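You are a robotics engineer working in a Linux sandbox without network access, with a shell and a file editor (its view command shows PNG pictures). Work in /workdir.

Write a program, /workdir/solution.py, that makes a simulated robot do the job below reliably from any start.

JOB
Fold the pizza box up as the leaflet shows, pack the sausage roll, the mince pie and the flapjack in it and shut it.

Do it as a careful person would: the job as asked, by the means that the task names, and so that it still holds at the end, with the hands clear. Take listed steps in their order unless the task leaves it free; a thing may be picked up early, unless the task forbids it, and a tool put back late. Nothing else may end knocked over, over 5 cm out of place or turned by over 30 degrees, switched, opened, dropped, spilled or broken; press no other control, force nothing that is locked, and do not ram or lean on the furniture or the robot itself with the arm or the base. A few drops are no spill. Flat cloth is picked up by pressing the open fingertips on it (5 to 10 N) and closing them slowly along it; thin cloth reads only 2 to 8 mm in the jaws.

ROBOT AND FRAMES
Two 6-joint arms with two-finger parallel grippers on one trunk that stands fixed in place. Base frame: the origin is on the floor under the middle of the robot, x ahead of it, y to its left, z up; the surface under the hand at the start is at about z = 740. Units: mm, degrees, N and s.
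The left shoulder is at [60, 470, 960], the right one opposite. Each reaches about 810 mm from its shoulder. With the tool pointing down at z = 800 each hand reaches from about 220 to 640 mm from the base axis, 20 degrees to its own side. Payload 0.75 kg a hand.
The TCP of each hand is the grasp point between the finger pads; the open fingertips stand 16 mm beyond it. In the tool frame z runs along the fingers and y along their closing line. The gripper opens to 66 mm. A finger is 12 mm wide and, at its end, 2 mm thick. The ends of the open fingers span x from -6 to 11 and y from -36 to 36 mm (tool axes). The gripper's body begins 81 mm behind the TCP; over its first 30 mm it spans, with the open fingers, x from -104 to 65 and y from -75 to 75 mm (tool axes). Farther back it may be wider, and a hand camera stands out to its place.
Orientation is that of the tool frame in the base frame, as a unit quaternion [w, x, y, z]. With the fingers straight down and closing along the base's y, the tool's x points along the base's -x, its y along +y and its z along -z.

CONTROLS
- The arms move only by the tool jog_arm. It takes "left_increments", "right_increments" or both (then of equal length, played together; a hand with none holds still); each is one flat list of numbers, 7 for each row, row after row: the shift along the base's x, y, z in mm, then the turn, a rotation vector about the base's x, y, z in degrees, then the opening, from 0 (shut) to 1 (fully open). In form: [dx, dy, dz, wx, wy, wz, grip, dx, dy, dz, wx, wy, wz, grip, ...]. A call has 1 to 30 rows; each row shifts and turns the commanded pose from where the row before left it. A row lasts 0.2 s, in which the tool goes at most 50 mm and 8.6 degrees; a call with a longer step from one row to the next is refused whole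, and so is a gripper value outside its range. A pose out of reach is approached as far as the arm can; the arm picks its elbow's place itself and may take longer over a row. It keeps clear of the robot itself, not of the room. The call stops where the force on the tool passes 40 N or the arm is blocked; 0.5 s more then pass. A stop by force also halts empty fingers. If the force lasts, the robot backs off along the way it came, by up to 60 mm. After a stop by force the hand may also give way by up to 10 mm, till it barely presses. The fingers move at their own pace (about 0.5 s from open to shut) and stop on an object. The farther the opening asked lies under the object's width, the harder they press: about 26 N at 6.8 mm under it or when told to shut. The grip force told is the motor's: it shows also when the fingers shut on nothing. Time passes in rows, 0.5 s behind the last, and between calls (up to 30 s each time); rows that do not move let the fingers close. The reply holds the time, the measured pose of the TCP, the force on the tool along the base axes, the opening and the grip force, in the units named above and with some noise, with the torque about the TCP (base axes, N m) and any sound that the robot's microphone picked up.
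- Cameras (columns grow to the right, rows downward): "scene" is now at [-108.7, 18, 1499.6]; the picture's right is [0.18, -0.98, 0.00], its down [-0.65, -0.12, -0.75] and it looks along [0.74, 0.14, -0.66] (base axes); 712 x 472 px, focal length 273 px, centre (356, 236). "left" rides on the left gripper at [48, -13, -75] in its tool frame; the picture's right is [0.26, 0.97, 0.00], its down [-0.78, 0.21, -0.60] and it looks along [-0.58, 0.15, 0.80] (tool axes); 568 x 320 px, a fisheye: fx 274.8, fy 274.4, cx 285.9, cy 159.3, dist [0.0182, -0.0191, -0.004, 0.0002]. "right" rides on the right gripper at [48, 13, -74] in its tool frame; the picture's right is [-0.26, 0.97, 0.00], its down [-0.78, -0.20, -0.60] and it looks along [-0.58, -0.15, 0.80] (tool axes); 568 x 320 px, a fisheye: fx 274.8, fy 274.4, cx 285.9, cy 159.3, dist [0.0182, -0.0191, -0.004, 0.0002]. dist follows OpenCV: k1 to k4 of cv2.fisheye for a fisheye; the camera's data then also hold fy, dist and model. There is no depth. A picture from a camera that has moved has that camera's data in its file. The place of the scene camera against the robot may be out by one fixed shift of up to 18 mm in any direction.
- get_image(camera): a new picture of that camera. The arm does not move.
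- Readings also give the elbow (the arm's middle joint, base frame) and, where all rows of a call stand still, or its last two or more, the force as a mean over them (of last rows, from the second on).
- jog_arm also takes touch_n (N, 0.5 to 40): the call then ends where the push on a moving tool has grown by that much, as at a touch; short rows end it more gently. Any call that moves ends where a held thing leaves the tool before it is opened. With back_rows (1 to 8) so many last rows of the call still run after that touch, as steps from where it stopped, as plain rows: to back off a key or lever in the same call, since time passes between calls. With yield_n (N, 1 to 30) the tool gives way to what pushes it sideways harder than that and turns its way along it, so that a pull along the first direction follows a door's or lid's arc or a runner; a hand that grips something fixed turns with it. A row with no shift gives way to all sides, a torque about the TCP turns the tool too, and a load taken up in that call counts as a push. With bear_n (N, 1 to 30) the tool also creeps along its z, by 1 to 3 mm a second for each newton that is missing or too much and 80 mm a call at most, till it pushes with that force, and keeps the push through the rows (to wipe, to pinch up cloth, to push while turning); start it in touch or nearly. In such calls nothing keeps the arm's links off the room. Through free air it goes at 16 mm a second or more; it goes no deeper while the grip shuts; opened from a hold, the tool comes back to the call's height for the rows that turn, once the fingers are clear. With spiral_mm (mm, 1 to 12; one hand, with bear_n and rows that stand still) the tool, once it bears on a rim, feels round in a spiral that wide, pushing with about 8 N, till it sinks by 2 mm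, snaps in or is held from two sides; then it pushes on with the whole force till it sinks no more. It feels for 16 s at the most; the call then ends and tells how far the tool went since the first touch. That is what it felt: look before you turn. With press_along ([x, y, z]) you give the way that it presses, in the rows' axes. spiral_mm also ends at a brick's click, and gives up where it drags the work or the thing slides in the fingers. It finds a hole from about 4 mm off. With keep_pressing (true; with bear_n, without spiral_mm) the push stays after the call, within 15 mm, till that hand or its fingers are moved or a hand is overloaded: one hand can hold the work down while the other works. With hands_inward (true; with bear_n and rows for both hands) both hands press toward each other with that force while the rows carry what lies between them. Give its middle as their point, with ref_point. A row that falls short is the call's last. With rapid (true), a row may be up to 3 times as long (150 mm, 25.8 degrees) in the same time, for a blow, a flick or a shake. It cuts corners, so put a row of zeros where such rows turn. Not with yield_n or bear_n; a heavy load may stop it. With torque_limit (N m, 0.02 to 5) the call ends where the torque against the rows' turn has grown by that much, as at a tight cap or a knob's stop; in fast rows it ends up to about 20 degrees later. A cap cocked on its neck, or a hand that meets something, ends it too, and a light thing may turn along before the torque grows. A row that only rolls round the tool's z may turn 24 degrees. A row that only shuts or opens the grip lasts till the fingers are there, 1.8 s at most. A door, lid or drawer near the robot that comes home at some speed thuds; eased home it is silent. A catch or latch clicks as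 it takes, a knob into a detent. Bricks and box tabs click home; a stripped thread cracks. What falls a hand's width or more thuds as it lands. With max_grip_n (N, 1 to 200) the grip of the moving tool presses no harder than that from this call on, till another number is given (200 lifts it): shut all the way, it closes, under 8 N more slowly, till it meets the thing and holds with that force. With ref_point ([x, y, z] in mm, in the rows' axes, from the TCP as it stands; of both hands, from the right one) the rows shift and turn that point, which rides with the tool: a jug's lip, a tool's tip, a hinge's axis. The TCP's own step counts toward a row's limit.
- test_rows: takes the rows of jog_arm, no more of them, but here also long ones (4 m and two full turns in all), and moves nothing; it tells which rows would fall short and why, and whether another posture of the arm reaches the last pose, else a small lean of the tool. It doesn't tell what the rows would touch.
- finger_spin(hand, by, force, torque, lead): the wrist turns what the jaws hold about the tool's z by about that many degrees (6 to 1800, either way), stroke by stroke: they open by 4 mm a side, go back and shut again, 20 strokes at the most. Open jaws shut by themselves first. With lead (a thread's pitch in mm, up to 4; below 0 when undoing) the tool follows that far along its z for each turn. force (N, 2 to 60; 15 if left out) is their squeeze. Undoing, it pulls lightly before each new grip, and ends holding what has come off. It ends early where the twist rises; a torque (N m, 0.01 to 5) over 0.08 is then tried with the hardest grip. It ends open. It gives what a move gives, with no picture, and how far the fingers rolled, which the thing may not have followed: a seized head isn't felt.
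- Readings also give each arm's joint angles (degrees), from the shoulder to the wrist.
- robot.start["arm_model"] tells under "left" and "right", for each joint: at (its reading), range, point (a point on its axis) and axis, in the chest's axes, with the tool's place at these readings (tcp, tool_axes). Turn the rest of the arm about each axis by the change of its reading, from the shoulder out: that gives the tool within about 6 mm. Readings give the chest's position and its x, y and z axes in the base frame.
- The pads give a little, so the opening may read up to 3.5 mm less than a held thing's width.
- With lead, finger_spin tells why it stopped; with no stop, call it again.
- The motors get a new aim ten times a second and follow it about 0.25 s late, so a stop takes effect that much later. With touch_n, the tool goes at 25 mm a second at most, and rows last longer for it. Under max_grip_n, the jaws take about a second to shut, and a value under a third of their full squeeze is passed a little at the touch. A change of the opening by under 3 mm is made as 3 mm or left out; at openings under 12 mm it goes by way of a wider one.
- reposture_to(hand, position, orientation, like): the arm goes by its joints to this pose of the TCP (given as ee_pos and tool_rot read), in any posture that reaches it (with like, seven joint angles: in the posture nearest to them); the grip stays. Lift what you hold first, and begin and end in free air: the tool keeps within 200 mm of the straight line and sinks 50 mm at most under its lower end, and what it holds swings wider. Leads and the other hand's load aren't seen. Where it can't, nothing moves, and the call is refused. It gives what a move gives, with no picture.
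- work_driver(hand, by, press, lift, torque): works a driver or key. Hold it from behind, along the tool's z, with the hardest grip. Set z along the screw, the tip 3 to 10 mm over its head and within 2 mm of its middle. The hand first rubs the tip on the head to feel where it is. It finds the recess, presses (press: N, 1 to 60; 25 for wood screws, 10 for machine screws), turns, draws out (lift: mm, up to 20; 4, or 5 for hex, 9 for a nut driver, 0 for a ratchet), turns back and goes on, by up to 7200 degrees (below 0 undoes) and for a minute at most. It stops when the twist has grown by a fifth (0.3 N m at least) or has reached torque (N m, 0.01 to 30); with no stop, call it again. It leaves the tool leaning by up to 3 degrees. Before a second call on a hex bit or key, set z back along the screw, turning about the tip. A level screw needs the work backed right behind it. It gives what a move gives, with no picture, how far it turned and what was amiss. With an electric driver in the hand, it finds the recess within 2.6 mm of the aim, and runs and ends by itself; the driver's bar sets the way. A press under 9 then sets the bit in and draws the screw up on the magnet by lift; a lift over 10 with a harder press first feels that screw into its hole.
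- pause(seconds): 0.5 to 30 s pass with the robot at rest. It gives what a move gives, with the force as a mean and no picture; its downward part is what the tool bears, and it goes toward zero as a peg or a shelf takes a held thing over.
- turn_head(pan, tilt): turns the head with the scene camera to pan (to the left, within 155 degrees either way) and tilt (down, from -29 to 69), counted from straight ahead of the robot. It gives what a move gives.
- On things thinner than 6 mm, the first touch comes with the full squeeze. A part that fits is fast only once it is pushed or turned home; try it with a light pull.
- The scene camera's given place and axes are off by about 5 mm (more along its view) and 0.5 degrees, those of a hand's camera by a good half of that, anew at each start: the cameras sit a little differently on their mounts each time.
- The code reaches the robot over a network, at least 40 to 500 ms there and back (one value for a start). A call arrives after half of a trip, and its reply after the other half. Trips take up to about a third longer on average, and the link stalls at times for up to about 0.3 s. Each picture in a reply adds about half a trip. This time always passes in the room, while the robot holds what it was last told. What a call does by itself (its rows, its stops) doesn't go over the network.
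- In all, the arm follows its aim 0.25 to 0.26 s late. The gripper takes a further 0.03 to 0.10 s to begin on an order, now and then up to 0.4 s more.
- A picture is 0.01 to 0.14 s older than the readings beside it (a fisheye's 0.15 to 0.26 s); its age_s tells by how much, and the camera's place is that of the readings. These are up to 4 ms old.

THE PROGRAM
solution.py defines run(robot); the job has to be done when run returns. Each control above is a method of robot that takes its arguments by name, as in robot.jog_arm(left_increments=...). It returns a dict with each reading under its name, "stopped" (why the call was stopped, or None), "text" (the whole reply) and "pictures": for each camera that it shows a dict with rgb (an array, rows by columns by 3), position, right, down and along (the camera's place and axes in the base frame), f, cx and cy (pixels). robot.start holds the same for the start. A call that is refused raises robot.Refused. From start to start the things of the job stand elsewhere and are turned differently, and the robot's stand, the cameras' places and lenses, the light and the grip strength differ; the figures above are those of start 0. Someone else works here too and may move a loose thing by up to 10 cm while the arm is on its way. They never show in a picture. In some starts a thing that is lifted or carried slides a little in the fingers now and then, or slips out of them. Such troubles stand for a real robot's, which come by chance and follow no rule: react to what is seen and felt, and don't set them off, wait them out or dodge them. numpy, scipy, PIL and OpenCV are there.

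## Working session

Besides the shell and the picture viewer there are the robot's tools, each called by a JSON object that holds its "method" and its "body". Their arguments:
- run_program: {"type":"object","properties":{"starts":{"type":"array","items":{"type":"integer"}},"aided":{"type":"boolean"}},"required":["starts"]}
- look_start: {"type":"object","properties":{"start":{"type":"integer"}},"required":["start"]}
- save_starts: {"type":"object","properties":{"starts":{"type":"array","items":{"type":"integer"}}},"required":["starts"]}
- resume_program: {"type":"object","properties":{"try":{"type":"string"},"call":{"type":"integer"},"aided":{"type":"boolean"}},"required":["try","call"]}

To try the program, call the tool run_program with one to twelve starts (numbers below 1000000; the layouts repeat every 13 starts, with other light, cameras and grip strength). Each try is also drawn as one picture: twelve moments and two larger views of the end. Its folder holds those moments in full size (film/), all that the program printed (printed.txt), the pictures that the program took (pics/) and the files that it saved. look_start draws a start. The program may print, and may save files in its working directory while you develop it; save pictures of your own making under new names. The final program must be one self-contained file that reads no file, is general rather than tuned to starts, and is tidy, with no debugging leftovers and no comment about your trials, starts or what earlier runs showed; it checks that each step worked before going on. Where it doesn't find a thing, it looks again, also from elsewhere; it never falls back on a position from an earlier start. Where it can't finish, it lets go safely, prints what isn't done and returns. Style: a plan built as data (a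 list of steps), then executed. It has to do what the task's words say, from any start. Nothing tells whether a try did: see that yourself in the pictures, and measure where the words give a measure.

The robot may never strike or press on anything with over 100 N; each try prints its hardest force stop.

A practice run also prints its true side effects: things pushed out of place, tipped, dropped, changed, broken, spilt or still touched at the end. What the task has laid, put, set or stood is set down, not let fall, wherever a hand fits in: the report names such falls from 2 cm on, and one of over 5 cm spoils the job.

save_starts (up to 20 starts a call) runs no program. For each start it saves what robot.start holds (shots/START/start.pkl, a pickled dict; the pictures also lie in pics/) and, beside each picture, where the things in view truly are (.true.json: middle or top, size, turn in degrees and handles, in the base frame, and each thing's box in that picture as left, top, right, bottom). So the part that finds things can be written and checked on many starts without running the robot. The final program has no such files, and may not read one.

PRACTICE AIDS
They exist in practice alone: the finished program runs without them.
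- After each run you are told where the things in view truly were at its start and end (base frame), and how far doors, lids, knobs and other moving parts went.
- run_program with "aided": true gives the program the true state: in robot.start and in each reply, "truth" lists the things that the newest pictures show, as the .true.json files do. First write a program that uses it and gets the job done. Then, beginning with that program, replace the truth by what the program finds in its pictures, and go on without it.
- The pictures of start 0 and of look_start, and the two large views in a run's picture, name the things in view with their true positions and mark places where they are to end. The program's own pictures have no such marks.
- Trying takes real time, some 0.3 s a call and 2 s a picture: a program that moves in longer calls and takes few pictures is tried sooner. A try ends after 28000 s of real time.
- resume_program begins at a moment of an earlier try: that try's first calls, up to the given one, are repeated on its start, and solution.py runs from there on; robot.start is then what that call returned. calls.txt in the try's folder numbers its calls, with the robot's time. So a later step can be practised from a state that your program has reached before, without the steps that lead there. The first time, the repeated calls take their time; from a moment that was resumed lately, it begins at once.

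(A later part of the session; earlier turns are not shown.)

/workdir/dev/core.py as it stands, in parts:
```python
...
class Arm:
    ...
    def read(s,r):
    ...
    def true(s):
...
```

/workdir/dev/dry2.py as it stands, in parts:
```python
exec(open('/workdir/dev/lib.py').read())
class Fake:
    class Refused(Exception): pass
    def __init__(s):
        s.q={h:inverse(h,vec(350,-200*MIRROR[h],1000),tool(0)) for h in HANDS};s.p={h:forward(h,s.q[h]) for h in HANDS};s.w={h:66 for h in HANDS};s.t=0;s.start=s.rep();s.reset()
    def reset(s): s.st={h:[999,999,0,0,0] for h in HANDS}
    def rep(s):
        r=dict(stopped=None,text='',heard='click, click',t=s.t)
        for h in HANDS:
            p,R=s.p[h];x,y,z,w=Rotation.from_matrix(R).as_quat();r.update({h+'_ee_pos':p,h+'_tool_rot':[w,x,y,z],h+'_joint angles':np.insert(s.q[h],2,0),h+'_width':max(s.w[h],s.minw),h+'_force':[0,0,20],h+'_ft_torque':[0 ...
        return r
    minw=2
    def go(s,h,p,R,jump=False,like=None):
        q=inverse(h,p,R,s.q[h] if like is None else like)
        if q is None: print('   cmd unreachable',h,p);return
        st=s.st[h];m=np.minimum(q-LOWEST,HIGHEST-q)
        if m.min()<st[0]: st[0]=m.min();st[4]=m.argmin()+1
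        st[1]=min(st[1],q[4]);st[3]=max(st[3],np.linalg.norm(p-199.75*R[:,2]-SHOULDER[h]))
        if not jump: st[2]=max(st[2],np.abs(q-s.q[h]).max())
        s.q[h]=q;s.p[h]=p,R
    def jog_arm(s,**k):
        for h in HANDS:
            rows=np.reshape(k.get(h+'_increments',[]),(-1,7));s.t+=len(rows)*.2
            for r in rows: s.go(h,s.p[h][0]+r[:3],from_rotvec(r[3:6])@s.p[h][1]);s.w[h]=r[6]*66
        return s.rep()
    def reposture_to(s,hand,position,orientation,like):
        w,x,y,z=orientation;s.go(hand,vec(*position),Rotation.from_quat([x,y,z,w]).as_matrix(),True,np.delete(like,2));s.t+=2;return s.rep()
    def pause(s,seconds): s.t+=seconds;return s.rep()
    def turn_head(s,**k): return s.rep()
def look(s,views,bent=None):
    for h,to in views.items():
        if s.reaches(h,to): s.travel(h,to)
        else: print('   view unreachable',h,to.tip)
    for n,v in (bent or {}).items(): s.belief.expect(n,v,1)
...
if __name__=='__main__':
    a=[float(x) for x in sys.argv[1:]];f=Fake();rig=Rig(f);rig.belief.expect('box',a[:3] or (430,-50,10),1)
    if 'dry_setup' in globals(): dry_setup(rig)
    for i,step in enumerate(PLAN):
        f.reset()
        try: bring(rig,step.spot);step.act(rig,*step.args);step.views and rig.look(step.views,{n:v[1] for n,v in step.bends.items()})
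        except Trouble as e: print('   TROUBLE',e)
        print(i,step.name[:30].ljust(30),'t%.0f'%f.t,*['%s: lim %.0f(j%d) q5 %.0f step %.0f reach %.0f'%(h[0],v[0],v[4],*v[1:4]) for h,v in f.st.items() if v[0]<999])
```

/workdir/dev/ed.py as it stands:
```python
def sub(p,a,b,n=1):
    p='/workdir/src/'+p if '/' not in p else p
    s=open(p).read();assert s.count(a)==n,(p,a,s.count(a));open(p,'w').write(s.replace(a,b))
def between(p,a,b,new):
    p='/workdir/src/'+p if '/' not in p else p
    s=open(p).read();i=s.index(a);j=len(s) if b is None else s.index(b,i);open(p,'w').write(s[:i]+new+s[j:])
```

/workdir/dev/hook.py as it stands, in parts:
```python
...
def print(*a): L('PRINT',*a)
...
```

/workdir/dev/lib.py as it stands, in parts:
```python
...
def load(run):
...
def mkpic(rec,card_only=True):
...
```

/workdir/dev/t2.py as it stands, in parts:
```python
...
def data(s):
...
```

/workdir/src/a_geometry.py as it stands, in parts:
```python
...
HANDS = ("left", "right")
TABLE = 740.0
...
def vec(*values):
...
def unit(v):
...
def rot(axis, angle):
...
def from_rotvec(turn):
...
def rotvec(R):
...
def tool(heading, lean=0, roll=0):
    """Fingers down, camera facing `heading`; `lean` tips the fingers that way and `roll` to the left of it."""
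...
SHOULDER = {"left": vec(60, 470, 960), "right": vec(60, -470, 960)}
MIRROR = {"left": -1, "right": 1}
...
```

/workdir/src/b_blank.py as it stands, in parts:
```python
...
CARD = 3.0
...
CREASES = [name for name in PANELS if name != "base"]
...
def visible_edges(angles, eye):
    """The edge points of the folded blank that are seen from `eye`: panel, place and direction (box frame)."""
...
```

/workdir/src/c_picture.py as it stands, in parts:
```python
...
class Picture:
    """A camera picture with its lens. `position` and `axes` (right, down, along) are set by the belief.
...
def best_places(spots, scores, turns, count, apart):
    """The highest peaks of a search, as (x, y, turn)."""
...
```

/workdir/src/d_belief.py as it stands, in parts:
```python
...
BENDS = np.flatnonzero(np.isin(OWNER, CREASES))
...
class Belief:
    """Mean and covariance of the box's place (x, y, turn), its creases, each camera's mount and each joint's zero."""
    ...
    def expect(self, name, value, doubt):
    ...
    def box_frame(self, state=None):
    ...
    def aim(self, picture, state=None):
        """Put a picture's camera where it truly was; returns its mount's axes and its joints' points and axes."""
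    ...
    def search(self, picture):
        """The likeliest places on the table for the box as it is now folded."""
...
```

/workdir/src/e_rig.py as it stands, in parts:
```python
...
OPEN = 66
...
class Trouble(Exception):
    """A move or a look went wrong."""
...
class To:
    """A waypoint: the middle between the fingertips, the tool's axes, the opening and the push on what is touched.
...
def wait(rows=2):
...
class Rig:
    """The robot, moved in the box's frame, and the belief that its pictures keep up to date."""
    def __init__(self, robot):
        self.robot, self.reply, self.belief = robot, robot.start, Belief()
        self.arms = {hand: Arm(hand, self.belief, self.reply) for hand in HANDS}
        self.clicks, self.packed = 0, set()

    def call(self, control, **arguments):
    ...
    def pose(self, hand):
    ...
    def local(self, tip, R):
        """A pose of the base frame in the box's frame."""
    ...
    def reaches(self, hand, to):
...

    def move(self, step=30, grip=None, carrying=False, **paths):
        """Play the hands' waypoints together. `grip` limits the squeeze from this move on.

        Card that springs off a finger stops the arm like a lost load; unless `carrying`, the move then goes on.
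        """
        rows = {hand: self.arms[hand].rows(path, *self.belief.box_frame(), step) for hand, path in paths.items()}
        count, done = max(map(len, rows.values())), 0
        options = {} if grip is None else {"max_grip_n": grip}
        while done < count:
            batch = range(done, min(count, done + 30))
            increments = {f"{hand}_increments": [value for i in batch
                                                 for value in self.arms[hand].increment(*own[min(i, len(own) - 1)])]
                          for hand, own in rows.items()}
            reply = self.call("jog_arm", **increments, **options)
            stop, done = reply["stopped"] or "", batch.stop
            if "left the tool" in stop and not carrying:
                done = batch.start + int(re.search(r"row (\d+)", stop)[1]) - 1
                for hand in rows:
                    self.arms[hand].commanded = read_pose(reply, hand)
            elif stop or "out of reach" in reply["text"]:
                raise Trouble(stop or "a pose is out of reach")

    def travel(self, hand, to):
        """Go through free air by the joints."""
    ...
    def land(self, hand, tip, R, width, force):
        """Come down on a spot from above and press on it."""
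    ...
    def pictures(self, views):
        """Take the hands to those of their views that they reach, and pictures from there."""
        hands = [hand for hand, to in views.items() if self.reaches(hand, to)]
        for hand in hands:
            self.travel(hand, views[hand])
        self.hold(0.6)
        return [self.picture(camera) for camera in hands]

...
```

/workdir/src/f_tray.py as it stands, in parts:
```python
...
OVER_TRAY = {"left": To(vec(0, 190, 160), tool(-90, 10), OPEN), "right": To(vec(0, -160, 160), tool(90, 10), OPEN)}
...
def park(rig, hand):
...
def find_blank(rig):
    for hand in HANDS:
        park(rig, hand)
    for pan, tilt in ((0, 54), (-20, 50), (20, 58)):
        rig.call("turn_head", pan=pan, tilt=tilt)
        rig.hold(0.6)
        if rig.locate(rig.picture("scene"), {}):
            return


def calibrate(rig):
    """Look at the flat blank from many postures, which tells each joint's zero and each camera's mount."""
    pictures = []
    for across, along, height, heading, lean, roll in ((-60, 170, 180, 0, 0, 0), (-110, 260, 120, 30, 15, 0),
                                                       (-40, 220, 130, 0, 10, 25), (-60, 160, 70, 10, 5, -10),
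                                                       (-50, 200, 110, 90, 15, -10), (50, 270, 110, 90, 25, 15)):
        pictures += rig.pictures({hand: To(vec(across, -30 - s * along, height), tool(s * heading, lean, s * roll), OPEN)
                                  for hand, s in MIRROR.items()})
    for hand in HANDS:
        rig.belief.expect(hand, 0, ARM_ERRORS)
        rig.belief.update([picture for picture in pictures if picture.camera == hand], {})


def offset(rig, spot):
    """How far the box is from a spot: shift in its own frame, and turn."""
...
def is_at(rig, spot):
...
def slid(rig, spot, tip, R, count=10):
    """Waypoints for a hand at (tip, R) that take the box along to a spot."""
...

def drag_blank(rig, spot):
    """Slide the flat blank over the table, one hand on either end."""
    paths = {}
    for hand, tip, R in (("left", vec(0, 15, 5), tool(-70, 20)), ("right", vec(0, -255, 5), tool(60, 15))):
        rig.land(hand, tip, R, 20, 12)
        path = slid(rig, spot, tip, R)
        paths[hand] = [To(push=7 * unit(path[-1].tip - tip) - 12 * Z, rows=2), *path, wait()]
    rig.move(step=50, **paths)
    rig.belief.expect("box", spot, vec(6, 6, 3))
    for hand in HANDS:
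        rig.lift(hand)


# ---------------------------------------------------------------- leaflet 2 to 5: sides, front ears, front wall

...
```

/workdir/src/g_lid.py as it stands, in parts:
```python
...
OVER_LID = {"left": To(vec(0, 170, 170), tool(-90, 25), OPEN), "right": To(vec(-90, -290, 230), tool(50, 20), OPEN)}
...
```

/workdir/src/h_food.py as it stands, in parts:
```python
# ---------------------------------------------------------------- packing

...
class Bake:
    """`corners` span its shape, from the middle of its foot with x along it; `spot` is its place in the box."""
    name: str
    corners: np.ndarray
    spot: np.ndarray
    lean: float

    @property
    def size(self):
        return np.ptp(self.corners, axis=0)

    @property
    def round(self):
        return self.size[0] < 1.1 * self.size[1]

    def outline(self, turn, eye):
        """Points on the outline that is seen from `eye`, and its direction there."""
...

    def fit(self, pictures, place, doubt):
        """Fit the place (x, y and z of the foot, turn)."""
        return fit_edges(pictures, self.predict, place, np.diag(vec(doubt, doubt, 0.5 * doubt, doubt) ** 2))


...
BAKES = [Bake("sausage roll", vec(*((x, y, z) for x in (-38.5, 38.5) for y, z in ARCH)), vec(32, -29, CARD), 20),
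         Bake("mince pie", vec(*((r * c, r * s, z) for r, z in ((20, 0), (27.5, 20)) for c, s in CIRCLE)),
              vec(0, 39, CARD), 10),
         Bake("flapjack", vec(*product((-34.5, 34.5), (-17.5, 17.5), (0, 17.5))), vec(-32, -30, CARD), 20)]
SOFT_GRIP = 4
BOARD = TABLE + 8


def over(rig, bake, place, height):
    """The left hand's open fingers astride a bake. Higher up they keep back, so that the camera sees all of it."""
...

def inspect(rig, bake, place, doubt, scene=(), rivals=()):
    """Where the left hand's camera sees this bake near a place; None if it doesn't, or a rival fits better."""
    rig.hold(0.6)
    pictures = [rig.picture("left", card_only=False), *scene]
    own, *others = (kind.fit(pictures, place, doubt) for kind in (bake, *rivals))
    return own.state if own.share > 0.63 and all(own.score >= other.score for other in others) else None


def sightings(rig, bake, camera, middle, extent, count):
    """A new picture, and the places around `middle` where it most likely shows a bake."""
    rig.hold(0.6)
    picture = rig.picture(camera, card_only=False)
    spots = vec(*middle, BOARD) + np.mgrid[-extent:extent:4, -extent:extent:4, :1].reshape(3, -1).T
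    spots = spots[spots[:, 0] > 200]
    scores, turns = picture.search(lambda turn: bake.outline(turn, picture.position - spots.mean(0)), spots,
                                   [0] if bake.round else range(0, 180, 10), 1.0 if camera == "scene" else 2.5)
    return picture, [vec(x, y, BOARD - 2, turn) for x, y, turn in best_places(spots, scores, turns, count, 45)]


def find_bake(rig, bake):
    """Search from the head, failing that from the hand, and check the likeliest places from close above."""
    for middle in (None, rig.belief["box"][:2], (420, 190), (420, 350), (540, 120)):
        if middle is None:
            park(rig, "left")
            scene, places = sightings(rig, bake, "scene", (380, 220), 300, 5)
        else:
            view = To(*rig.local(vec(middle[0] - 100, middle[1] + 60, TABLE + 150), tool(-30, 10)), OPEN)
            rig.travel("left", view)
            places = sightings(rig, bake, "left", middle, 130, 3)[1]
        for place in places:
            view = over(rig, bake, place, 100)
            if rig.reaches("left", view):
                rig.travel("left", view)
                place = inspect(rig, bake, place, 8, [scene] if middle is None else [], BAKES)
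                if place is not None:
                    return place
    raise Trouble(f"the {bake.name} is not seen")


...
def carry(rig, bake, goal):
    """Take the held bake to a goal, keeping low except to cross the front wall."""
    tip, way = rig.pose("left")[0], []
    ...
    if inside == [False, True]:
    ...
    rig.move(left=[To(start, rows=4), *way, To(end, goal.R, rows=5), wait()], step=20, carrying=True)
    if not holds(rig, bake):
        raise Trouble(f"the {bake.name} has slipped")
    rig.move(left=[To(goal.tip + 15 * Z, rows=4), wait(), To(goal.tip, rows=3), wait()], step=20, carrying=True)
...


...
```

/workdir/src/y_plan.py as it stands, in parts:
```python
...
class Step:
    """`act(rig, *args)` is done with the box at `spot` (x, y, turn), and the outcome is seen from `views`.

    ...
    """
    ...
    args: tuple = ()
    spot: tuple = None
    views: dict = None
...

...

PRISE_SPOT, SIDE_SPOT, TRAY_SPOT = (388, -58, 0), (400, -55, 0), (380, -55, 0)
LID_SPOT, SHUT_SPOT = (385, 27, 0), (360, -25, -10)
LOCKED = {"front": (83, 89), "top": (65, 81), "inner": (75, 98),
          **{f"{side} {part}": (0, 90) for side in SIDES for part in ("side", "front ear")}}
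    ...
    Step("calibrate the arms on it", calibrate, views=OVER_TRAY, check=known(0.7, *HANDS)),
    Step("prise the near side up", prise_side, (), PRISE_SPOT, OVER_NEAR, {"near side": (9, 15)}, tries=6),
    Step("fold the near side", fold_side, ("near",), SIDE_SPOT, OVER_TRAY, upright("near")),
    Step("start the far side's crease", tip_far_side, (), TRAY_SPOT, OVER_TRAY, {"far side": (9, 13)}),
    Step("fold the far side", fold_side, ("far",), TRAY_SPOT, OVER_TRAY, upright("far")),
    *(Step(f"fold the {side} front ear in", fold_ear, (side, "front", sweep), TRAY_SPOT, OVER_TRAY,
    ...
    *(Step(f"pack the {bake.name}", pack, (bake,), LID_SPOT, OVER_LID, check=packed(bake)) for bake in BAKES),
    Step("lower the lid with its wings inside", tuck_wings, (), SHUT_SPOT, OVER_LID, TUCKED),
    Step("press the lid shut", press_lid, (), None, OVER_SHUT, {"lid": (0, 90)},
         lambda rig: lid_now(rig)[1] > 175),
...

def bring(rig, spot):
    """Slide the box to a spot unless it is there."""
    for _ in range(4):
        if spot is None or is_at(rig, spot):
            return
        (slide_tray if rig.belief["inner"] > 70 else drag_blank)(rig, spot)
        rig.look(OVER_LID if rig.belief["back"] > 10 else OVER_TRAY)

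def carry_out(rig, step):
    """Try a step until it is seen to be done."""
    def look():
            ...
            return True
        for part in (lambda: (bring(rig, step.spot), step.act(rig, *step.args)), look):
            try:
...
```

View /workdir/pics/m.png

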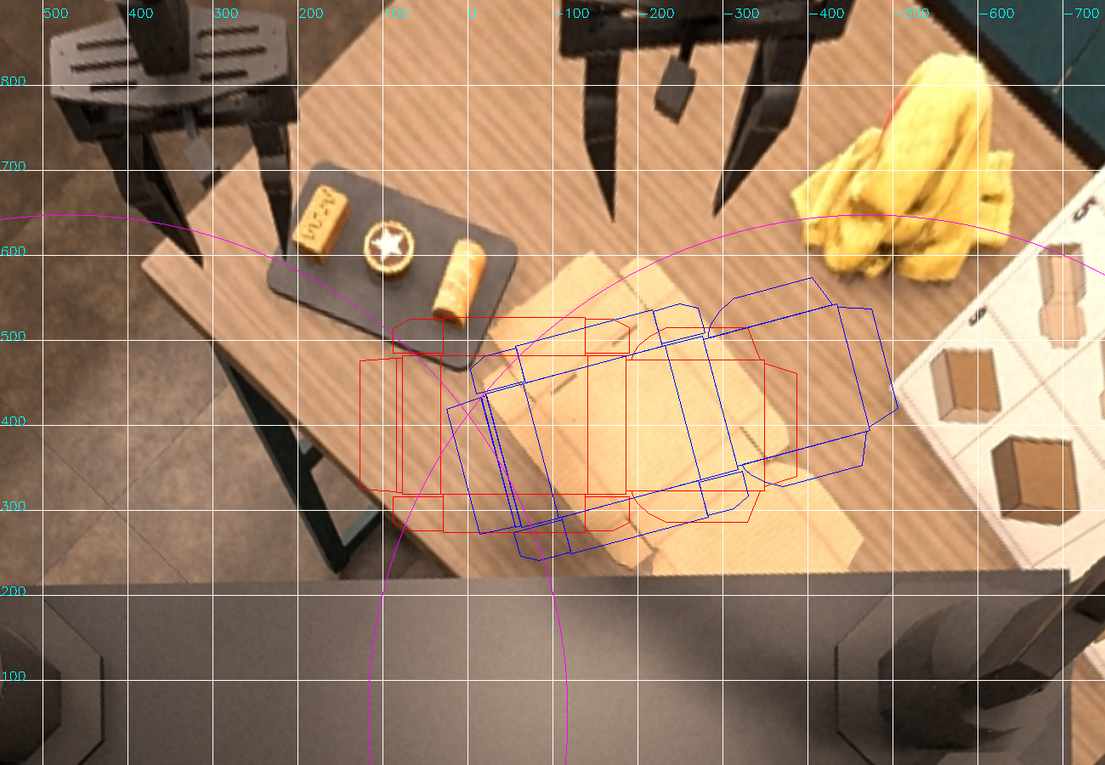

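```bash
cd /workdir; python - <<'E'
import json
d=json.load(open('/workdir/shots/12/pics/000_scene.true.json'))
print(type(d), list(d)[:5] if isinstance(d,dict) else '')
for t in (d['things'] if 'things' in d else []):
    if 'pizza' not in t['name']: print({k:v for k,v in t.items() if k not in('box',)})
E
python - <<'E'
exec(open('dev/ed.py').read())
between('h_food.py','# ---------------------------------------------------------------- packing','    @property\n    def size','''# ---------------------------------------------------------------- the bakes and their board

@dataclass
class Solid:
    """`corners` span its shape, from the middle of its foot with x along it.

    A bake has its `spot` in the box, and is gripped with the fingers at a `lean`.
    """
    name: str
    corners: np.ndarray
    spot: np.ndarray = None
    lean: float = 0

''')
sub('h_food.py','return self.size[0] < 1.1 * self.size[1]','return abs(self.size[0] - self.size[1]) < 5')
sub('h_food.py','Bake("','Solid("',3)
sub('h_food.py','''SOFT_GRIP = 4
BOARD = TABLE + 8

''','''BOARD = Solid("board", vec(*product((-80, 80), (-130, 130), (0, 8))))
SOFT_GRIP = 4


def sightings(rig, solid, camera, middle, extent, count):
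    """A new picture, and the places (x, y, z, turn) around `middle` where it most likely shows a solid."""
    rig.hold(0.6)
    picture, grain = rig.picture(camera, card_only=False), 4 + solid.size.max() // 80
    spots = middle + np.mgrid[-extent:extent:grain, -extent:extent:grain, :1].reshape(3, -1).T
    spots = spots[spots[:, 0] > 200]
    eye = picture.position - spots.mean(0)
    scores, turns = picture.search(lambda turn: solid.outline(turn, eye), spots,
                                   [0] if solid.round else range(0, 180, 6),
                                   0.7 * grain * picture.data["f"] / np.linalg.norm(eye))
    return picture, [vec(x, y, middle[2], turn) for x, y, turn in best_places(spots, scores, turns, count, 45)]


def find_board(rig):
    park(rig, "left")
    for pan, tilt in ((0, 54), (20, 54)):
        rig.call("turn_head", pan=pan, tilt=tilt)
        scene, places = sightings(rig, BOARD, "scene", vec(380, 220, TABLE), 300, 3)
        best = max((BOARD.fit([scene], place, 8, 1) for place in places), key=lambda fit: fit.score)
        if best.share > 0.55:
            rig.board = best.state
            return


def clearance(rig, spot):
    """How near the board the box would lie at a spot, folded as it is now."""
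    edges = visible_edges(dict(zip(CREASES, rig.belief.state[BENDS])), 1000 * Z)[1]
    points = (edges @ rot(Z, spot[2]).T + vec(*spot[:2], 0) - rig.board[:3]) @ rot(Z, rig.board[3])
    return (np.abs(points) - BOARD.size / 2)[edges[:, 2] < 20, :2].max(1).min()


# ---------------------------------------------------------------- packing
''')
between('h_food.py','def sightings(rig, bake,','def find_bake','')
sub('h_food.py','def fit(self, pictures, place, doubt):','def fit(self, pictures, place, doubt, height_doubt=3):')
sub('h_food.py','vec(doubt, doubt, 0.5 * doubt, doubt)','vec(doubt, doubt, height_doubt, doubt)')
between('h_food.py','    for middle in (None,','        for place in places:','''    board, box = rig.board[:3] + 6 * Z, rig.belief.box_frame()[0] + CARD * Z
    for middle in (None, board, box, (board + box) / 2):
        if middle is None:
            park(rig, "left")
            scene, places = sightings(rig, bake, "scene", board, 260, 5)
        else:
            rig.travel("left", rig.within_reach("left", To(*rig.local(middle + vec(-110, 60, 160), tool(-30, 10)), OPEN)))
            places = sightings(rig, bake, "left", middle, 150, 3)[1]
''')
between('h_food.py','    """Take the held bake to a goal','    if not holds(rig, bake):\n        raise Trouble(f"the {bake.name} has slipped','''    """Take the held bake to a goal, keeping low except over the box, and set it down."""
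    tip, R = rig.pose("left")

    def on_way(share, rows=1):
        xy = (tip + share * (goal.tip - tip))[:2]
        return To(vec(*xy, np.interp(np.abs(xy).max(), (145, 170), (64, 46))),
                  from_rotvec(share * rotvec(goal.R @ R.T)) @ R, rows=rows)

    rig.move(left=[on_way(0, 4), *map(on_way, np.linspace(0.05, 1, 20)), wait()], step=20, carrying=True)
''')
sub('e_rig.py','self.clicks, self.packed = 0, set()','self.board, self.clicks, self.packed = None, 0, set()')
sub('e_rig.py','''    def move(self''','''    def within_reach(self, hand, view):
        """A view, drawn toward the hand's shoulder as far as it takes to reach it."""
        way = unit((self.local(SHOULDER[hand], np.eye(3))[0] - view.tip) * (1, 1, 0))
        views = (To(view.tip + distance * way, view.R, view.width) for distance in range(0, 240, 15))
        return next((nearer for nearer in views if self.reaches(hand, nearer)), view)

    def move(self''')
sub('e_rig.py','''        hands = [hand for hand, to in views.items() if self.reaches(hand, to)]
''','''        views = {hand: self.within_reach(hand, view) for hand, view in views.items()}
        hands = [hand for hand, view in views.items() if self.reaches(hand, view)]
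''')
between('f_tray.py','    pictures = []\n    for across','    for hand in HANDS:\n        rig.belief.expect(hand','''    pictures, middle = [], rig.belief.box_frame()[0] - 30 * Y
    for across, along, height, heading, lean, roll in ((-60, 170, 180, 0, 0, 0), (-110, 260, 120, 30, 15, 0),
                                                       (-40, 220, 130, 0, 10, 25), (-60, 160, 70, 10, 5, -10),
                                                       (-50, 200, 110, 90, 15, -10), (50, 270, 110, 90, 25, 15)):
        poses = {hand: (middle + vec(across, -s * along, height), tool(s * heading, lean, s * roll))
                 for hand, s in MIRROR.items()}
        pictures += rig.pictures({hand: To(*rig.local(*pose), OPEN) for hand, pose in poses.items()})
''')
between('f_tray.py','def drag_blank','    rig.move(step=50','''def drag_blank(rig, spot):
    """Slide the flat blank over the table, one hand on the base and one on the lid."""
    origin, axes = rig.belief.box_frame()
    skew = -rig.belief["box"][2] - offset(rig, spot)[1] / 2
    holds = {"left": [(vec(0, 15, 5), tool(skew - 70, 20)), (vec(-45, 65, 5), tool(skew - 60, 32))],
             "right": [(vec(0, -255, 5), tool(skew + 60, 15)), (vec(45, -150, 5), tool(skew + 70, 10))]}
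    paths = {}
    for hand, options in holds.items():
        tip, R = max(options, key=lambda hold: (origin + axes @ hold[0])[0] > 270 and rig.reaches(hand, To(*hold)))
        rig.land(hand, tip, R, 20, 12)
        path = slid(rig, spot, tip, R)
        paths[hand] = [To(push=7 * unit(path[0].tip - tip) - 12 * Z, rows=2), *path[:5],
                       To(push=7 * unit(path[-1].tip - path[-2].tip) - 12 * Z), *path[5:], wait()]
''')
s=open('src/y_plan.py').read()
s=s.replace('''PRISE_SPOT, SIDE_SPOT, TRAY_SPOT = (388, -58, 0), (400, -55, 0), (380, -55, 0)
LID_SPOT, SHUT_SPOT = (385, 27, 0), (360, -25, -10)
''','''PRISE_SPOTS = [(388, -58, 0), (377, -172, 10)]
NEAR_SPOTS = [(400, -55, 0), (387, -170, 10)]
FAR_SPOTS = [(380, -55, 0), (387, -172, 10)]
FRONT_SPOTS = [(380, -55, 0), (364, -60, 5)]
LID_SPOTS = [(385, 27, 0), (364, 20, 0)]
SHUT_SPOTS = [(360, -25, -10)]
''')
s=s.replace('PRISE_SPOT,','PRISE_SPOTS,').replace('SIDE_SPOT,','NEAR_SPOTS,').replace('tip_far_side, (), TRAY_SPOT','tip_far_side, (), FAR_SPOTS').replace('("far",), TRAY_SPOT','("far",), FAR_SPOTS').replace('TRAY_SPOT,','FRONT_SPOTS,').replace('LID_SPOT,','LID_SPOTS,').replace('SHUT_SPOT,','SHUT_SPOTS,').replace('press_lid, (), None','press_lid, (), ()')
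s=s.replace('    spot: tuple = None','    spots: list = ()').replace('is done with the box at `spot` (x, y, turn), and the outcome is seen from `views`.','is done with the box at one of `spots` (x, y, turn); the outcome is seen from `views`.')
s=s.replace('''def bring(rig, spot):
    """Slide the box to a spot unless it is there."""
    for _ in range(4):
        if spot is None or is_at(rig, spot):
            return
''','''def bring(rig, spots):
    """Slide the box to the first of the spots that is clear of the board, unless it is there."""
    spot = max(spots, key=lambda spot: min(10, clearance(rig, spot)), default=None)
    for _ in range(4):
        if spot is None or is_at(rig, spot):
            return
''').replace('step.spot)','step.spots)')
s=s.replace('''    Step("prise the''','''    Step("find the board with the bakes", find_board, check=lambda rig: rig.board is not None, tries=2),
    Step("prise the''')
open('src/y_plan.py','w').write(s)
E
cat > dev/f5.py <<'E'
exec(open('/workdir/dev/lib.py').read())
class R:
    def __init__(s,p): s.p=p
    def hold(s,t): pass
    def picture(s,*a,**k): return s.p
for n in (1,3,7,8,10,11,'s12'):
    if n=='s12':
        s=pickle.load(open('/workdir/shots/12/start.pkl','rb'));p=Picture('scene',s['pictures']['scene'],s,False);tr={}
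    else:
        d=load('064_start%d'%n);n0=[k for k in sorted(d['snaps'])][19];rec=[r for r in d['pics'] if r['cam']=='scene' and r['n']>n0][0];b=Belief();b.state=rec['state'];p=mkpic(rec,False);b.aim(p);tr=rec['truth']
    t0=time.time();_,pl=sightings(R(p),BOARD,'scene',vec(380,220,TABLE),300,3);fs=[BOARD.fit([p],q,8,1) for q in pl]
    f=max(fs,key=lambda f:f.score);print(n,f.state,['%.2f'%g.share for g in fs],tr.get('slate board',{}).get('centre'),tr.get('slate board',{}).get('yaw'),'%.1fs'%(time.time()-t0))
    for bake in BAKES:
        t0=time.time();_,pl=sightings(R(p),bake,'scene',f.state[:3]+6*Z,260,5);c=tr.get(bake.name,{}).get('centre',{'s':(546,6),'m':(581,84),'f':(616,162)}[bake.name[0]])
        print('    ',bake.name,[int(np.linalg.norm(q[:2]-c[:2])) for q in pl],'%.1fs'%(time.time()-t0))
E
python dev/f5.py
```

```text
<class 'dict'> ['time_s', 'things']
{'name': 'sausage roll', 'centre': [546.0, 7.0, 759.0], 'size': [80.0, 38.0, 22.0], 'yaw': -20.0, 'tilt': 0, 'foot_top_z': [748.0, 770.0]}
{'name': 'mince pie', 'centre': [581.0, 84.0, 759.0], 'size': [55.0, 55.0, 22.0], 'yaw': -24.0, 'tilt': 0, 'foot_top_z': [748.0, 770.0]}
{'name': 'flapjack', 'centre': [616.0, 162.0, 757.0], 'size': [70.0, 36.0, 19.0], 'yaw': -29.0, 'tilt': 0, 'foot_top_z': [748.0, 767.0]}
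{'name': 'slate board', 'centre': [581.0, 84.0, 744.0], 'size': [160.0, 260.0, 8.0], 'yaw': -24.0, 'tilt': 0, 'foot_top_z': [740.0, 748.0]}
1 [432.7  304.77 739.71  28.16] ['0.85', '0.62', '0.64'] [436.0, 308.0, 744.0] 29.0 0.7s
     sausage roll [1, 170, 157, 233, 70] 1.8s
     mince pie [1, 84, 85, 164, 269] 0.1s
     flapjack [171, 2, 69, 187, 313] 1.6s
3 [374.65 283.32 739.68 106.23] ['0.85', '0.64', '0.64'] [376.0, 281.0, 744.0] -74.0 0.6s
     sausage roll [5, 176, 256, 179, 165] 2.0s
     mince pie [6, 83, 91, 157, 100] 0.1s
     flapjack [2, 170, 226, 57, 187] 1.7s
7 [437.03 320.55 739.78 158.79] ['0.82', '0.63', '0.64'] [431.0, 324.0, 744.0] -20.0 0.8s
     sausage roll [12, 175, 201, 245, 185] 1.7s
     mince pie [10, 91, 88, 102, 269] 0.1s
     flapjack [13, 170, 211, 52, 186] 2.0s
8 [353.73 293.05 739.83 102.74] ['0.79', '0.62', '0.68'] [357.0, 294.0, 744.0] -77.0 0.6s
     sausage roll [3, 177, 320, 61, 163] 1.5s
     mince pie [3, 85, 96, 190, 249] 0.1s
     flapjack [1, 173, 193, 185, 81] 1.4s
10 [442.89 295.13 739.83  67.02] ['0.82', '0.58', '0.62'] [435.0, 296.0, 744.0] -113.0 0.6s
     sausage roll [11, 188, 282, 280, 258] 1.6s
     mince pie [12, 93, 81, 255, 265] 0.1s
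     flapjack [162, 13, 129, 60, 152] 1.7s
11 [472.26 327.98 739.8  151.85] ['0.79', '0.64', '0.69'] [470.0, 327.0, 744.0] -28.0 0.7s
     sausage roll [6, 76, 185, 216, 157] 1.6s
     mince pie [6, 90, 94, 221, 105] 0.1s
     flapjack [166, 6, 168, 64, 243] 1.9s
s12 [581.86  88.08 739.89 157.3 ] ['0.83', '0.64', '0.60'] None None 0.6s
     sausage roll [8, 182, 267, 267, 380] 1.8s
     mince pie [6, 94, 256, 81, 341] 0.1s
     flapjack [8, 164, 347, 330, 238] 1.7s
```

```bash
cd /workdir; python - <<'E'
exec(open('dev/ed.py').read())
sub('h_food.py','''    for pan, tilt in ((0, 54), (20, 54)):''','''    for pan, tilt in ((0, 54), (20, 54), (10, 45)):''')
sub('h_food.py','best.share > 0.55','best.share > 0.68')
p='dev/dry2.py'
sub(p,"[999,999,0,0,0]","[999,999,0,0,0,999]")
sub(p,"        s.q[h]=q;s.p[h]=p,R\n","        s.q[h]=q;s.p[h]=p,R;P=p+HULL@R.T;st[5]=min(st[5],np.maximum(P[:,0]-188,P[:,2]-833).min())\n")
sub(p,"class Fake:","HULL=np.array([*product(np.linspace(-104,65,5),np.linspace(-75,75,5),(-81,-111)),*product((-8,12),(-38,38),(16,)),*product((-22,30),(-65,65),(-58,))])\nclass Fake:")
sub(p,"        if s.reaches(h,to)","        to=s.within_reach(h,to)\n        if s.reaches(h,to)")
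between(p,"def find_bake","def inspect","""LAY={'0':((434,-53,-12),(487,295,-12)),'12':((407,-197,-52),(581,84,-24)),'8':((351,0,9),(357,294,-77)),'2':((429,-110,21),(495,308,-14)),'5':((440,51,8),(364,348,-83)),'7':((468,-74,7),(431,324,-20))}
BOX,BRD=LAY[sys.argv[1]]
def find_bake(rig,bake):
    p=vec(*BRD[:2],748,BRD[2]);p[:3]+=rot(Z,BRD[2])@Y*85*(BAKES.index(bake)-1);rig.travel('left',over(rig,bake,p,100));rig.robot.minw=bake.size[1]-3;return p
""")
between(p,"    a=[float","    if 'dry_setup'","    f=Fake();rig=Rig(f);rig.belief.expect('box',BOX,1);rig.board=vec(*BRD[:2],740,BRD[2])\n")
sub(p,"        f.reset()\n","        f.reset()\n        if step.act is find_board: continue\n")
sub(p,"step.spot)","step.spots)")
sub(p,"'t%.0f'%f.t,*['%s: lim %.0f(j%d) q5 %.0f step %.0f reach %.0f'%(h[0],v[0],v[4],*v[1:4])","rig.belief['box'].round(),'c%.0f'%clearance(rig,rig.belief['box']),*['%s: lim %.0f(j%d) q5 %.0f st %.0f r %.0f dk %.0f'%(h[0],v[0],v[4],*v[1:4],v[5])")
sub(p,"[:30].ljust(30)","[:22].ljust(22)")
E
python dev/dry2.py 12; python dev/dry2.py 0
```

```text
0 find the blank         [ 407. -197.  -52.] c4 l: lim 42(j3) q5 73 st 0 r 282 dk 119 r: lim 42(j3) q5 73 st 0 r 282 dk 119
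1 calibrate the arms on  [ 407. -197.  -52.] c4 l: lim 1(j2) q5 39 st 0 r 602 dk 63 r: lim 30(j3) q5 39 st 0 r 472 dk 69
   TROUBLE out of the left arm's reach
3 prise the near side up [ 407. -197.  -52.] c4
   TROUBLE out of the left arm's reach
4 fold the near side     [ 407. -197.  -52.] c4
   TROUBLE out of the left arm's reach
5 start the far side's c [ 407. -197.  -52.] c4
   TROUBLE out of the left arm's reach
6 fold the far side      [ 407. -197.  -52.] c4
   TROUBLE out of the left arm's reach
7 fold the near front ea [ 407. -197.  -52.] c4
   TROUBLE out of the left arm's reach
8 fold the far front ear [ 407. -197.  -52.] c4
   TROUBLE out of the left arm's reach
9 start the front wall's [ 407. -197.  -52.] c4
   TROUBLE out of the left arm's reach
10 fold the front wall up [ 407. -197.  -52.] c4
   TROUBLE out of the left arm's reach
11 crease the wall top    [ 407. -197.  -52.] c4
   TROUBLE out of the left arm's reach
12 roll the inner wall ov [ 407. -197.  -52.] c4
   TROUBLE out of the left arm's reach
13 fold the near back ear [ 407. -197.  -52.] c4
   TROUBLE out of the left arm's reach
14 fold the far back ear  [ 407. -197.  -52.] c4
   TROUBLE out of the left arm's reach
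15 fold the back wall up  [ 407. -197.  -52.] c4
   TROUBLE out of the left arm's reach
16 fold the far wing in   [ 407. -197.  -52.] c4
   TROUBLE out of the left arm's reach
17 fold the near wing in  [ 407. -197.  -52.] c4
   TROUBLE out of the left arm's reach
18 fold the flap in       [ 407. -197.  -52.] c4
   TROUBLE out of the left arm's reach
19 crease the flap past s [ 407. -197.  -52.] c4
   TROUBLE out of the left arm's reach
20 pack the sausage roll  [ 407. -197.  -52.] c4
   TROUBLE out of the left arm's reach
21 pack the mince pie     [ 407. -197.  -52.] c4
   TROUBLE out of the left arm's reach
22 pack the flapjack      [ 407. -197.  -52.] c4
   TROUBLE out of the left arm's reach
23 lower the lid with its [ 407. -197.  -52.] c4
   TROUBLE out of the left arm's reach
24 press the lid shut     [ 407. -197.  -52.] c4
0 find the blank         [434. -53. -12.] c37 l: lim 42(j3) q5 73 st 0 r 282 dk 119 r: lim 42(j3) q5 73 st 0 r 282 dk 119
1 calibrate the arms on  [434. -53. -12.] c37 l: lim 25(j2) q5 33 st 0 r 542 dk 96 r: lim 34(j2) q5 34 st 0 r 484 dk 95
3 prise the near side up [388. -58.   0.] c44 l: lim 6(j2) q5 41 st 3 r 571 dk 62 r: lim 16(j2) q5 17 st 6 r 499 dk 11
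4 fold the near side     [400. -55.   0.] c38 l: lim 11(j2) q5 24 st 6 r 546 dk 89 r: lim 36(j2) q5 14 st 6 r 435 dk 4
5 start the far side's c [380. -55.   0.] c42 l: lim 11(j2) q5 30 st 5 r 548 dk 63 r: lim 13(j2) q5 19 st 10 r 570 dk 35
6 fold the far side      [380. -55.   0.] c42 l: lim 23(j2) q5 17 st 9 r 466 dk 70 r: lim 8(j2) q5 59 st 4 r 563 dk 144
7 fold the near front ea [380. -55.   0.] c42 l: lim 26(j2) q5 17 st 5 r 468 dk -0 r: lim 30(j2) q5 22 st 8 r 419 dk 92
8 fold the far front ear [380. -55.   0.] c42 l: lim 7(j2) q5 47 st 10 r 571 dk 147 r: lim 30(j2) q5 22 st 8 r 419 dk 92
9 start the front wall's [380. -55.   0.] c44 l: lim 24(j2) q5 17 st 5 r 466 dk 73 r: lim 29(j2) q5 22 st 24 r 521 dk 35
10 fold the front wall up [380. -55.   0.] c120 l: lim 30(j2) q5 22 st 7 r 506 dk 103 r: lim 28(j2) q5 21 st 8 r 419 dk 92
11 crease the wall top    [380. -55.   0.] c121 l: lim 30(j2) q5 17 st 9 r 466 dk 98 r: lim 28(j2) q5 21 st 8 r 419 dk 92
12 roll the inner wall ov [380. -55.   0.] c142 l: lim 15(j2) q5 22 st 10 r 535 dk 98 r: lim 28(j2) q5 21 st 8 r 419 dk 92
13 fold the near back ear [385.  27.   0.] c60 l: lim 16(j2) q5 44 st 5 r 532 dk 103 r: lim 29(j2) q5 15 st 4 r 471 dk 6
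14 fold the far back ear  [385.  27.   0.] c60 l: lim 23(j2) q5 41 st 5 r 482 dk 79 r: lim 11(j2) q5 48 st 4 r 546 dk 151
15 fold the back wall up  [385.  27.   0.] c60 l: lim 27(j2) q5 28 st 6 r 472 dk 107 r: lim 34(j2) q5 22 st 9 r 549 dk 111
16 fold the far wing in   [385.  27.   0.] c60 l: lim 28(j2) q5 44 st 5 r 472 dk 107 r: lim 18(j6) q5 50 st 5 r 544 dk 138
17 fold the near wing in  [385.  27.   0.] c60 l: lim 28(j2) q5 44 st 5 r 472 dk 107 r: lim 35(j6) q5 28 st 6 r 394 dk 67
18 fold the flap in       [385.  27.   0.] c60 l: lim 28(j2) q5 44 st 5 r 472 dk 107 r: lim 13(j5) q5 45 st 7 r 565 dk 122
19 crease the flap past s [385.  27.   0.] c60 l: lim 28(j2) q5 44 st 5 r 472 dk 107 r: lim 40(j2) q5 35 st 10 r 509 dk 120
20 pack the sausage roll  [385.  27.   0.] c60 l: lim 14(j2) q5 25 st 5 r 540 dk 114 r: lim 51(j3) q5 53 st 0 r 322 dk 137
21 pack the mince pie     [385.  27.   0.] c60 l: lim 23(j2) q5 35 st 4 r 496 dk 121 r: lim 51(j3) q5 53 st 0 r 322 dk 137
22 pack the flapjack      [385.  27.   0.] c60 l: lim 21(j2) q5 17 st 6 r 501 dk 89 r: lim 51(j3) q5 53 st 0 r 322 dk 137
23 lower the lid with its [360. -25. -10.] c129 l: lim 8(j6) q5 26 st 12 r 522 dk 44 r: lim 18(j2) q5 58 st 7 r 541 dk 122Traceback (most recent call last):
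  File "/workdir/dev/dry2.py", line 53, in <module>
    print(i,step.name[:22].ljust(22),rig.belief['box'].round(),'c%.0f'%clearance(rig,rig.belief['box']),*['%s: lim %.0f(j%d) q5 %.0f st %.0f r %.0f dk %.0f'%(h[0],v[0],v[4],*v[1:4],v[5]) for h,v in f.st.items() if v[0]<999])
                                                                       ~~~~~~~~~^^^^^^^^^^^^^^^^^^^^^^^
  File "/workdir/src/h_food.py", line 81, in clearance
    return (np.abs(points) - BOARD.size / 2)[edges[:, 2] < 20, :2].max(1).min()
           ~~~~~~~~~~~~~~~~~~~~~~~~~~~~~~~~~~~~~~~~~~~~~~~~~~~~~~~~~~~~~~~~~~^^
    return umr_minimum(a, axis, None, out, keepdims, initial, where)
ValueError: zero-size array to reduction operation minimum which has no identity
```

```bash
cd /workdir; python - <<'E'
exec(open('dev/ed.py').read())
sub('h_food.py',"[edges[:, 2] < 20, :2].max(1).min()","[:, :2].max(1).min()")
between('f_tray.py','def drag_blank','    rig.move(step=50','''def drag_blank(rig, spot):
    """Slide the flat blank over the table, one hand on the base and one on the lid, where they get at them."""
    (origin, axes), turn = rig.belief.box_frame(), rig.belief["box"][2]
    holds = {"left": [(vec(0, 15, 5), tool(-70 - turn, 20)), (vec(-40, 60, 5), tool(-62 - turn, 38))],
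             "right": [(vec(0, -255, 5), tool(60 - turn, 15)), (vec(45, -160, 5), tool(60 - turn, 15))]}
    paths = {}
    for hand, options in holds.items():
        tip, R = max(options, key=lambda hold: (origin + axes @ hold[0])[0] > 280 and rig.reaches(hand, To(*hold)))
        rig.land(hand, tip, R, 20, 12)
        path = slid(rig, spot, tip, R)
        paths[hand] = [To(push=7 * unit(path[-1].tip - tip) - 12 * Z, rows=2), *path, wait()]
''')
between('y_plan.py','def bring','def carry_out','''def bring(rig, spots):
    """Slide the box to the first of the spots that is clear of the board, turning it by 22 degrees at a time."""
    spot = max(spots, key=lambda spot: min(10, clearance(rig, spot)), default=None)
    for _ in range(7):
        if spot is None or is_at(rig, spot):
            return
        way = vec(*(spot - rig.belief["box"])[:2], offset(rig, spot)[1])
        stage = rig.belief["box"] + way * 22 / max(22, abs(way[2]))
        (slide_tray if rig.belief["inner"] > 70 else drag_blank)(rig, stage)
        rig.look(OVER_LID if rig.belief["back"] > 10 else OVER_TRAY)


''')
between('y_plan.py','PRISE_SPOTS =','LOCKED','''PRISE_SPOTS = [(388, -58, 0), (380, -172, 10)]
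SIDE_SPOTS = {"near": [(400, -55, 0), (392, -170, 10)], "far": [(380, -55, 0), (392, -172, 10)]}
FRONT_SPOTS = [(380, -55, 0), (364, -55, 5)]
LID_SPOTS = [(385, 27, 0), (364, 20, 0)]
EAR_SPOTS = {("near", "front"): [FRONT_SPOTS[0], (382, -155, 0)], ("far", "front"): FRONT_SPOTS,
             ("near", "back"): [LID_SPOTS[0], (382, -100, 0)], ("far", "back"): LID_SPOTS}
SHUT_SPOTS = [(360, -25, -10)]
''')
s=open('src/y_plan.py').read()
s=s.replace('NEAR_SPOTS','SIDE_SPOTS["near"]').replace('FAR_SPOTS','SIDE_SPOTS["far"]').replace('sweep), FRONT_SPOTS','sweep), EAR_SPOTS[side, "front"]').replace('130), LID_SPOTS','130), EAR_SPOTS[side, "back"]')
open('src/y_plan.py','w').write(s)
E
python dev/dry2.py 12 | cut -c1-150; for l in 8 2 5 7; do python dev/dry2.py $l | grep -E "^(1|3|2[0-4]) |TROU|unre" | head -4| cut -c1-150; done
```

```text
0 find the blank         [ 407. -197.  -52.] c4 l: lim 42(j3) q5 73 st 0 r 282 dk 119 r: lim 42(j3) q5 73 st 0 r 282 dk 119
1 calibrate the arms on  [ 407. -197.  -52.] c4 l: lim 1(j2) q5 39 st 0 r 602 dk 63 r: lim 30(j3) q5 39 st 0 r 472 dk 69
3 prise the near side up [ 380. -172.   10.] c7 l: lim 0(j2) q5 17 st 8 r 605 dk -36 r: lim 25(j2) q5 11 st 8 r 441 dk 7
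4 fold the near side     [ 392. -170.   10.] c0 l: lim 6(j2) q5 16 st 6 r 544 dk 12 r: lim 2(j6) q5 3 st 32 r 414 dk 4
5 start the far side's c [ 392. -170.   10.] c1 l: lim -2(j2) q5 36 st 10 r 595 dk 131 r: lim 10(j5) q5 30 st 10 r 551 dk 49
6 fold the far side      [ 392. -170.   10.] c4 l: lim 9(j2) q5 16 st 6 r 533 dk 52 r: lim 10(j2) q5 63 st 4 r 557 dk 167
7 fold the near front ea [ 382. -155.    0.] c-3 l: lim 11(j2) q5 15 st 5 r 554 dk 1 r: lim 35(j2) q5 19 st 8 r 379 dk 68
8 fold the far front ear [364. -55.   5.] c5 l: lim 14(j2) q5 3 st 42 r 540 dk -1 r: lim 30(j2) q5 22 st 7 r 421 dk 78
9 start the front wall's [364. -55.   5.] c5 l: lim 26(j2) q5 12 st 6 r 443 dk 43 r: lim 32(j2) q5 24 st 22 r 506 dk 26
10 fold the front wall up [364. -55.   5.] c5 l: lim 32(j2) q5 18 st 7 r 495 dk 67 r: lim 29(j2) q5 24 st 7 r 421 dk 89
11 crease the wall top    [364. -55.   5.] c5 l: lim 32(j2) q5 11 st 14 r 443 dk 64 r: lim 29(j2) q5 24 st 7 r 421 dk 89
12 roll the inner wall ov [364. -55.   5.] c10 l: lim 17(j2) q5 16 st 8 r 526 dk 66 r: lim 29(j2) q5 24 st 7 r 421 dk 89
13 fold the near back ear [ 382. -100.    0.] c7 l: lim 1(j2) q5 54 st 9 r 604 dk 73 r: lim 40(j3) q5 4 st 16 r 399 dk 4
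14 fold the far back ear  [364.  20.   0.] c7 l: lim 9(j2) q5 40 st 5 r 570 dk 59 r: lim 15(j2) q5 45 st 4 r 525 dk 139
15 fold the back wall up  [364.  20.   0.] c7 l: lim 28(j2) q5 27 st 6 r 465 dk 87 r: lim 38(j2) q5 20 st 10 r 533 dk 90
16 fold the far wing in   [364.  20.   0.] c7 l: lim 29(j2) q5 43 st 5 r 465 dk 87 r: lim 19(j6) q5 47 st 5 r 525 dk 137
17 fold the near wing in  [364.  20.   0.] c7 l: lim 29(j2) q5 43 st 5 r 465 dk 87 r: lim 35(j6) q5 26 st 6 r 375 dk 52
18 fold the flap in       [364.  20.   0.] c7 l: lim 29(j2) q5 43 st 5 r 465 dk 87 r: lim 15(j5) q5 43 st 7 r 549 dk 101
19 crease the flap past s [364.  20.   0.] c7 l: lim 29(j2) q5 43 st 5 r 465 dk 87 r: lim 44(j2) q5 33 st 11 r 492 dk 101
20 pack the sausage roll  [364.  20.   0.] c7 l: lim 1(j2) q5 44 st 8 r 598 dk 132 r: lim 48(j3) q5 54 st 0 r 307 dk 137
21 pack the mince pie     [364.  20.   0.] c7 l: lim 1(j2) q5 45 st 10 r 599 dk 100 r: lim 48(j3) q5 54 st 0 r 307 dk 137
22 pack the flapjack      [364.  20.   0.] c7 l: lim 9(j2) q5 37 st 5 r 565 dk 68 r: lim 48(j3) q5 54 st 0 r 307 dk 137
23 lower the lid with its [360. -25. -10.] c6 l: lim 8(j6) q5 26 st 12 r 522 dk 44 r: lim 18(j2) q5 58 st 7 r 541 dk 122
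24 press the lid shut     [360. -25. -10.] c6 l: lim 25(j2) q5 47 st 5 r 537 dk 95 r: lim 57(j3) q5 51 st 0 r 347 dk 100
1 calibrate the arms on  [351.   0.   9.] c17 l: lim 40(j2) q5 27 st 0 r 443 dk 30 r: lim 31(j3) q5 29 st 0 r 453 dk 28
3 prise the near side up [388. -58.   0.] c77 l: lim 12(j2) q5 29 st 5 r 546 dk 50 r: lim 16(j2) q5 17 st 6 r 499 dk 11
20 pack the sausage roll  [385.  27.   0.] c83 l: lim 14(j2) q5 15 st 7 r 540 dk -7 r: lim 51(j3) q5 53 st 0 r 322 dk 137
21 pack the mince pie     [385.  27.   0.] c83 l: lim 23(j2) q5 21 st 6 r 496 dk 51 r: lim 51(j3) q5 53 st 0 r 322 dk 137
1 calibrate the arms on  [ 429. -110.   21.] c102 l: lim 15(j2) q5 34 st 0 r 567 dk 92 r: lim 34(j3) q5 35 st 0 r 500 dk 92
3 prise the near side up [388. -58.   0.] c58 l: lim 16(j2) q5 10 st 14 r 493 dk 51 r: lim 16(j2) q5 14 st 6 r 499 dk 11
20 pack the sausage roll  [385.  27.   0.] c65 l: lim 14(j2) q5 23 st 5 r 540 dk 114 r: lim 51(j3) q5 53 st 0 r 322 dk 137
21 pack the mince pie     [385.  27.   0.] c65 l: lim 23(j2) q5 35 st 4 r 496 dk 121 r: lim 51(j3) q5 53 st 0 r 322 dk 137
1 calibrate the arms on  [440.  51.   8.] c39 l: lim 32(j2) q5 35 st 0 r 497 dk 96 r: lim 30(j2) q5 34 st 0 r 546 dk 98
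3 prise the near side up [388. -58.   0.] c136 l: lim 12(j2) q5 34 st 5 r 546 dk 84 r: lim 16(j2) q5 18 st 6 r 499 dk 11
20 pack the sausage roll  [385.  27.   0.] c144 l: lim 14(j2) q5 21 st 7 r 540 dk 7 r: lim 51(j3) q5 53 st 0 r 322 dk 137
21 pack the mince pie     [385.  27.   0.] c144 l: lim 23(j2) q5 19 st 6 r 496 dk 63 r: lim 51(j3) q5 53 st 0 r 322 dk 137
1 calibrate the arms on  [468. -74.   7.] c47 l: lim 17(j2) q5 37 st 0 r 563 dk 103 r: lim 28(j2) q5 35 st 0 r 517 dk 98
3 prise the near side up [388. -58.   0.] c49 l: lim 18(j2) q5 8 st 17 r 482 dk 27 r: lim 16(j2) q5 18 st 6 r 499 dk 11
20 pack the sausage roll  [385.  27.   0.] c56 l: lim 14(j2) q5 14 st 6 r 540 dk 70 r: lim 51(j3) q5 53 st 0 r 322 dk 137
21 pack the mince pie     [385.  27.   0.] c56 l: lim 23(j2) q5 27 st 6 r 496 dk 104 r: lim 51(j3) q5 53 st 0 r 322 dk 137
```

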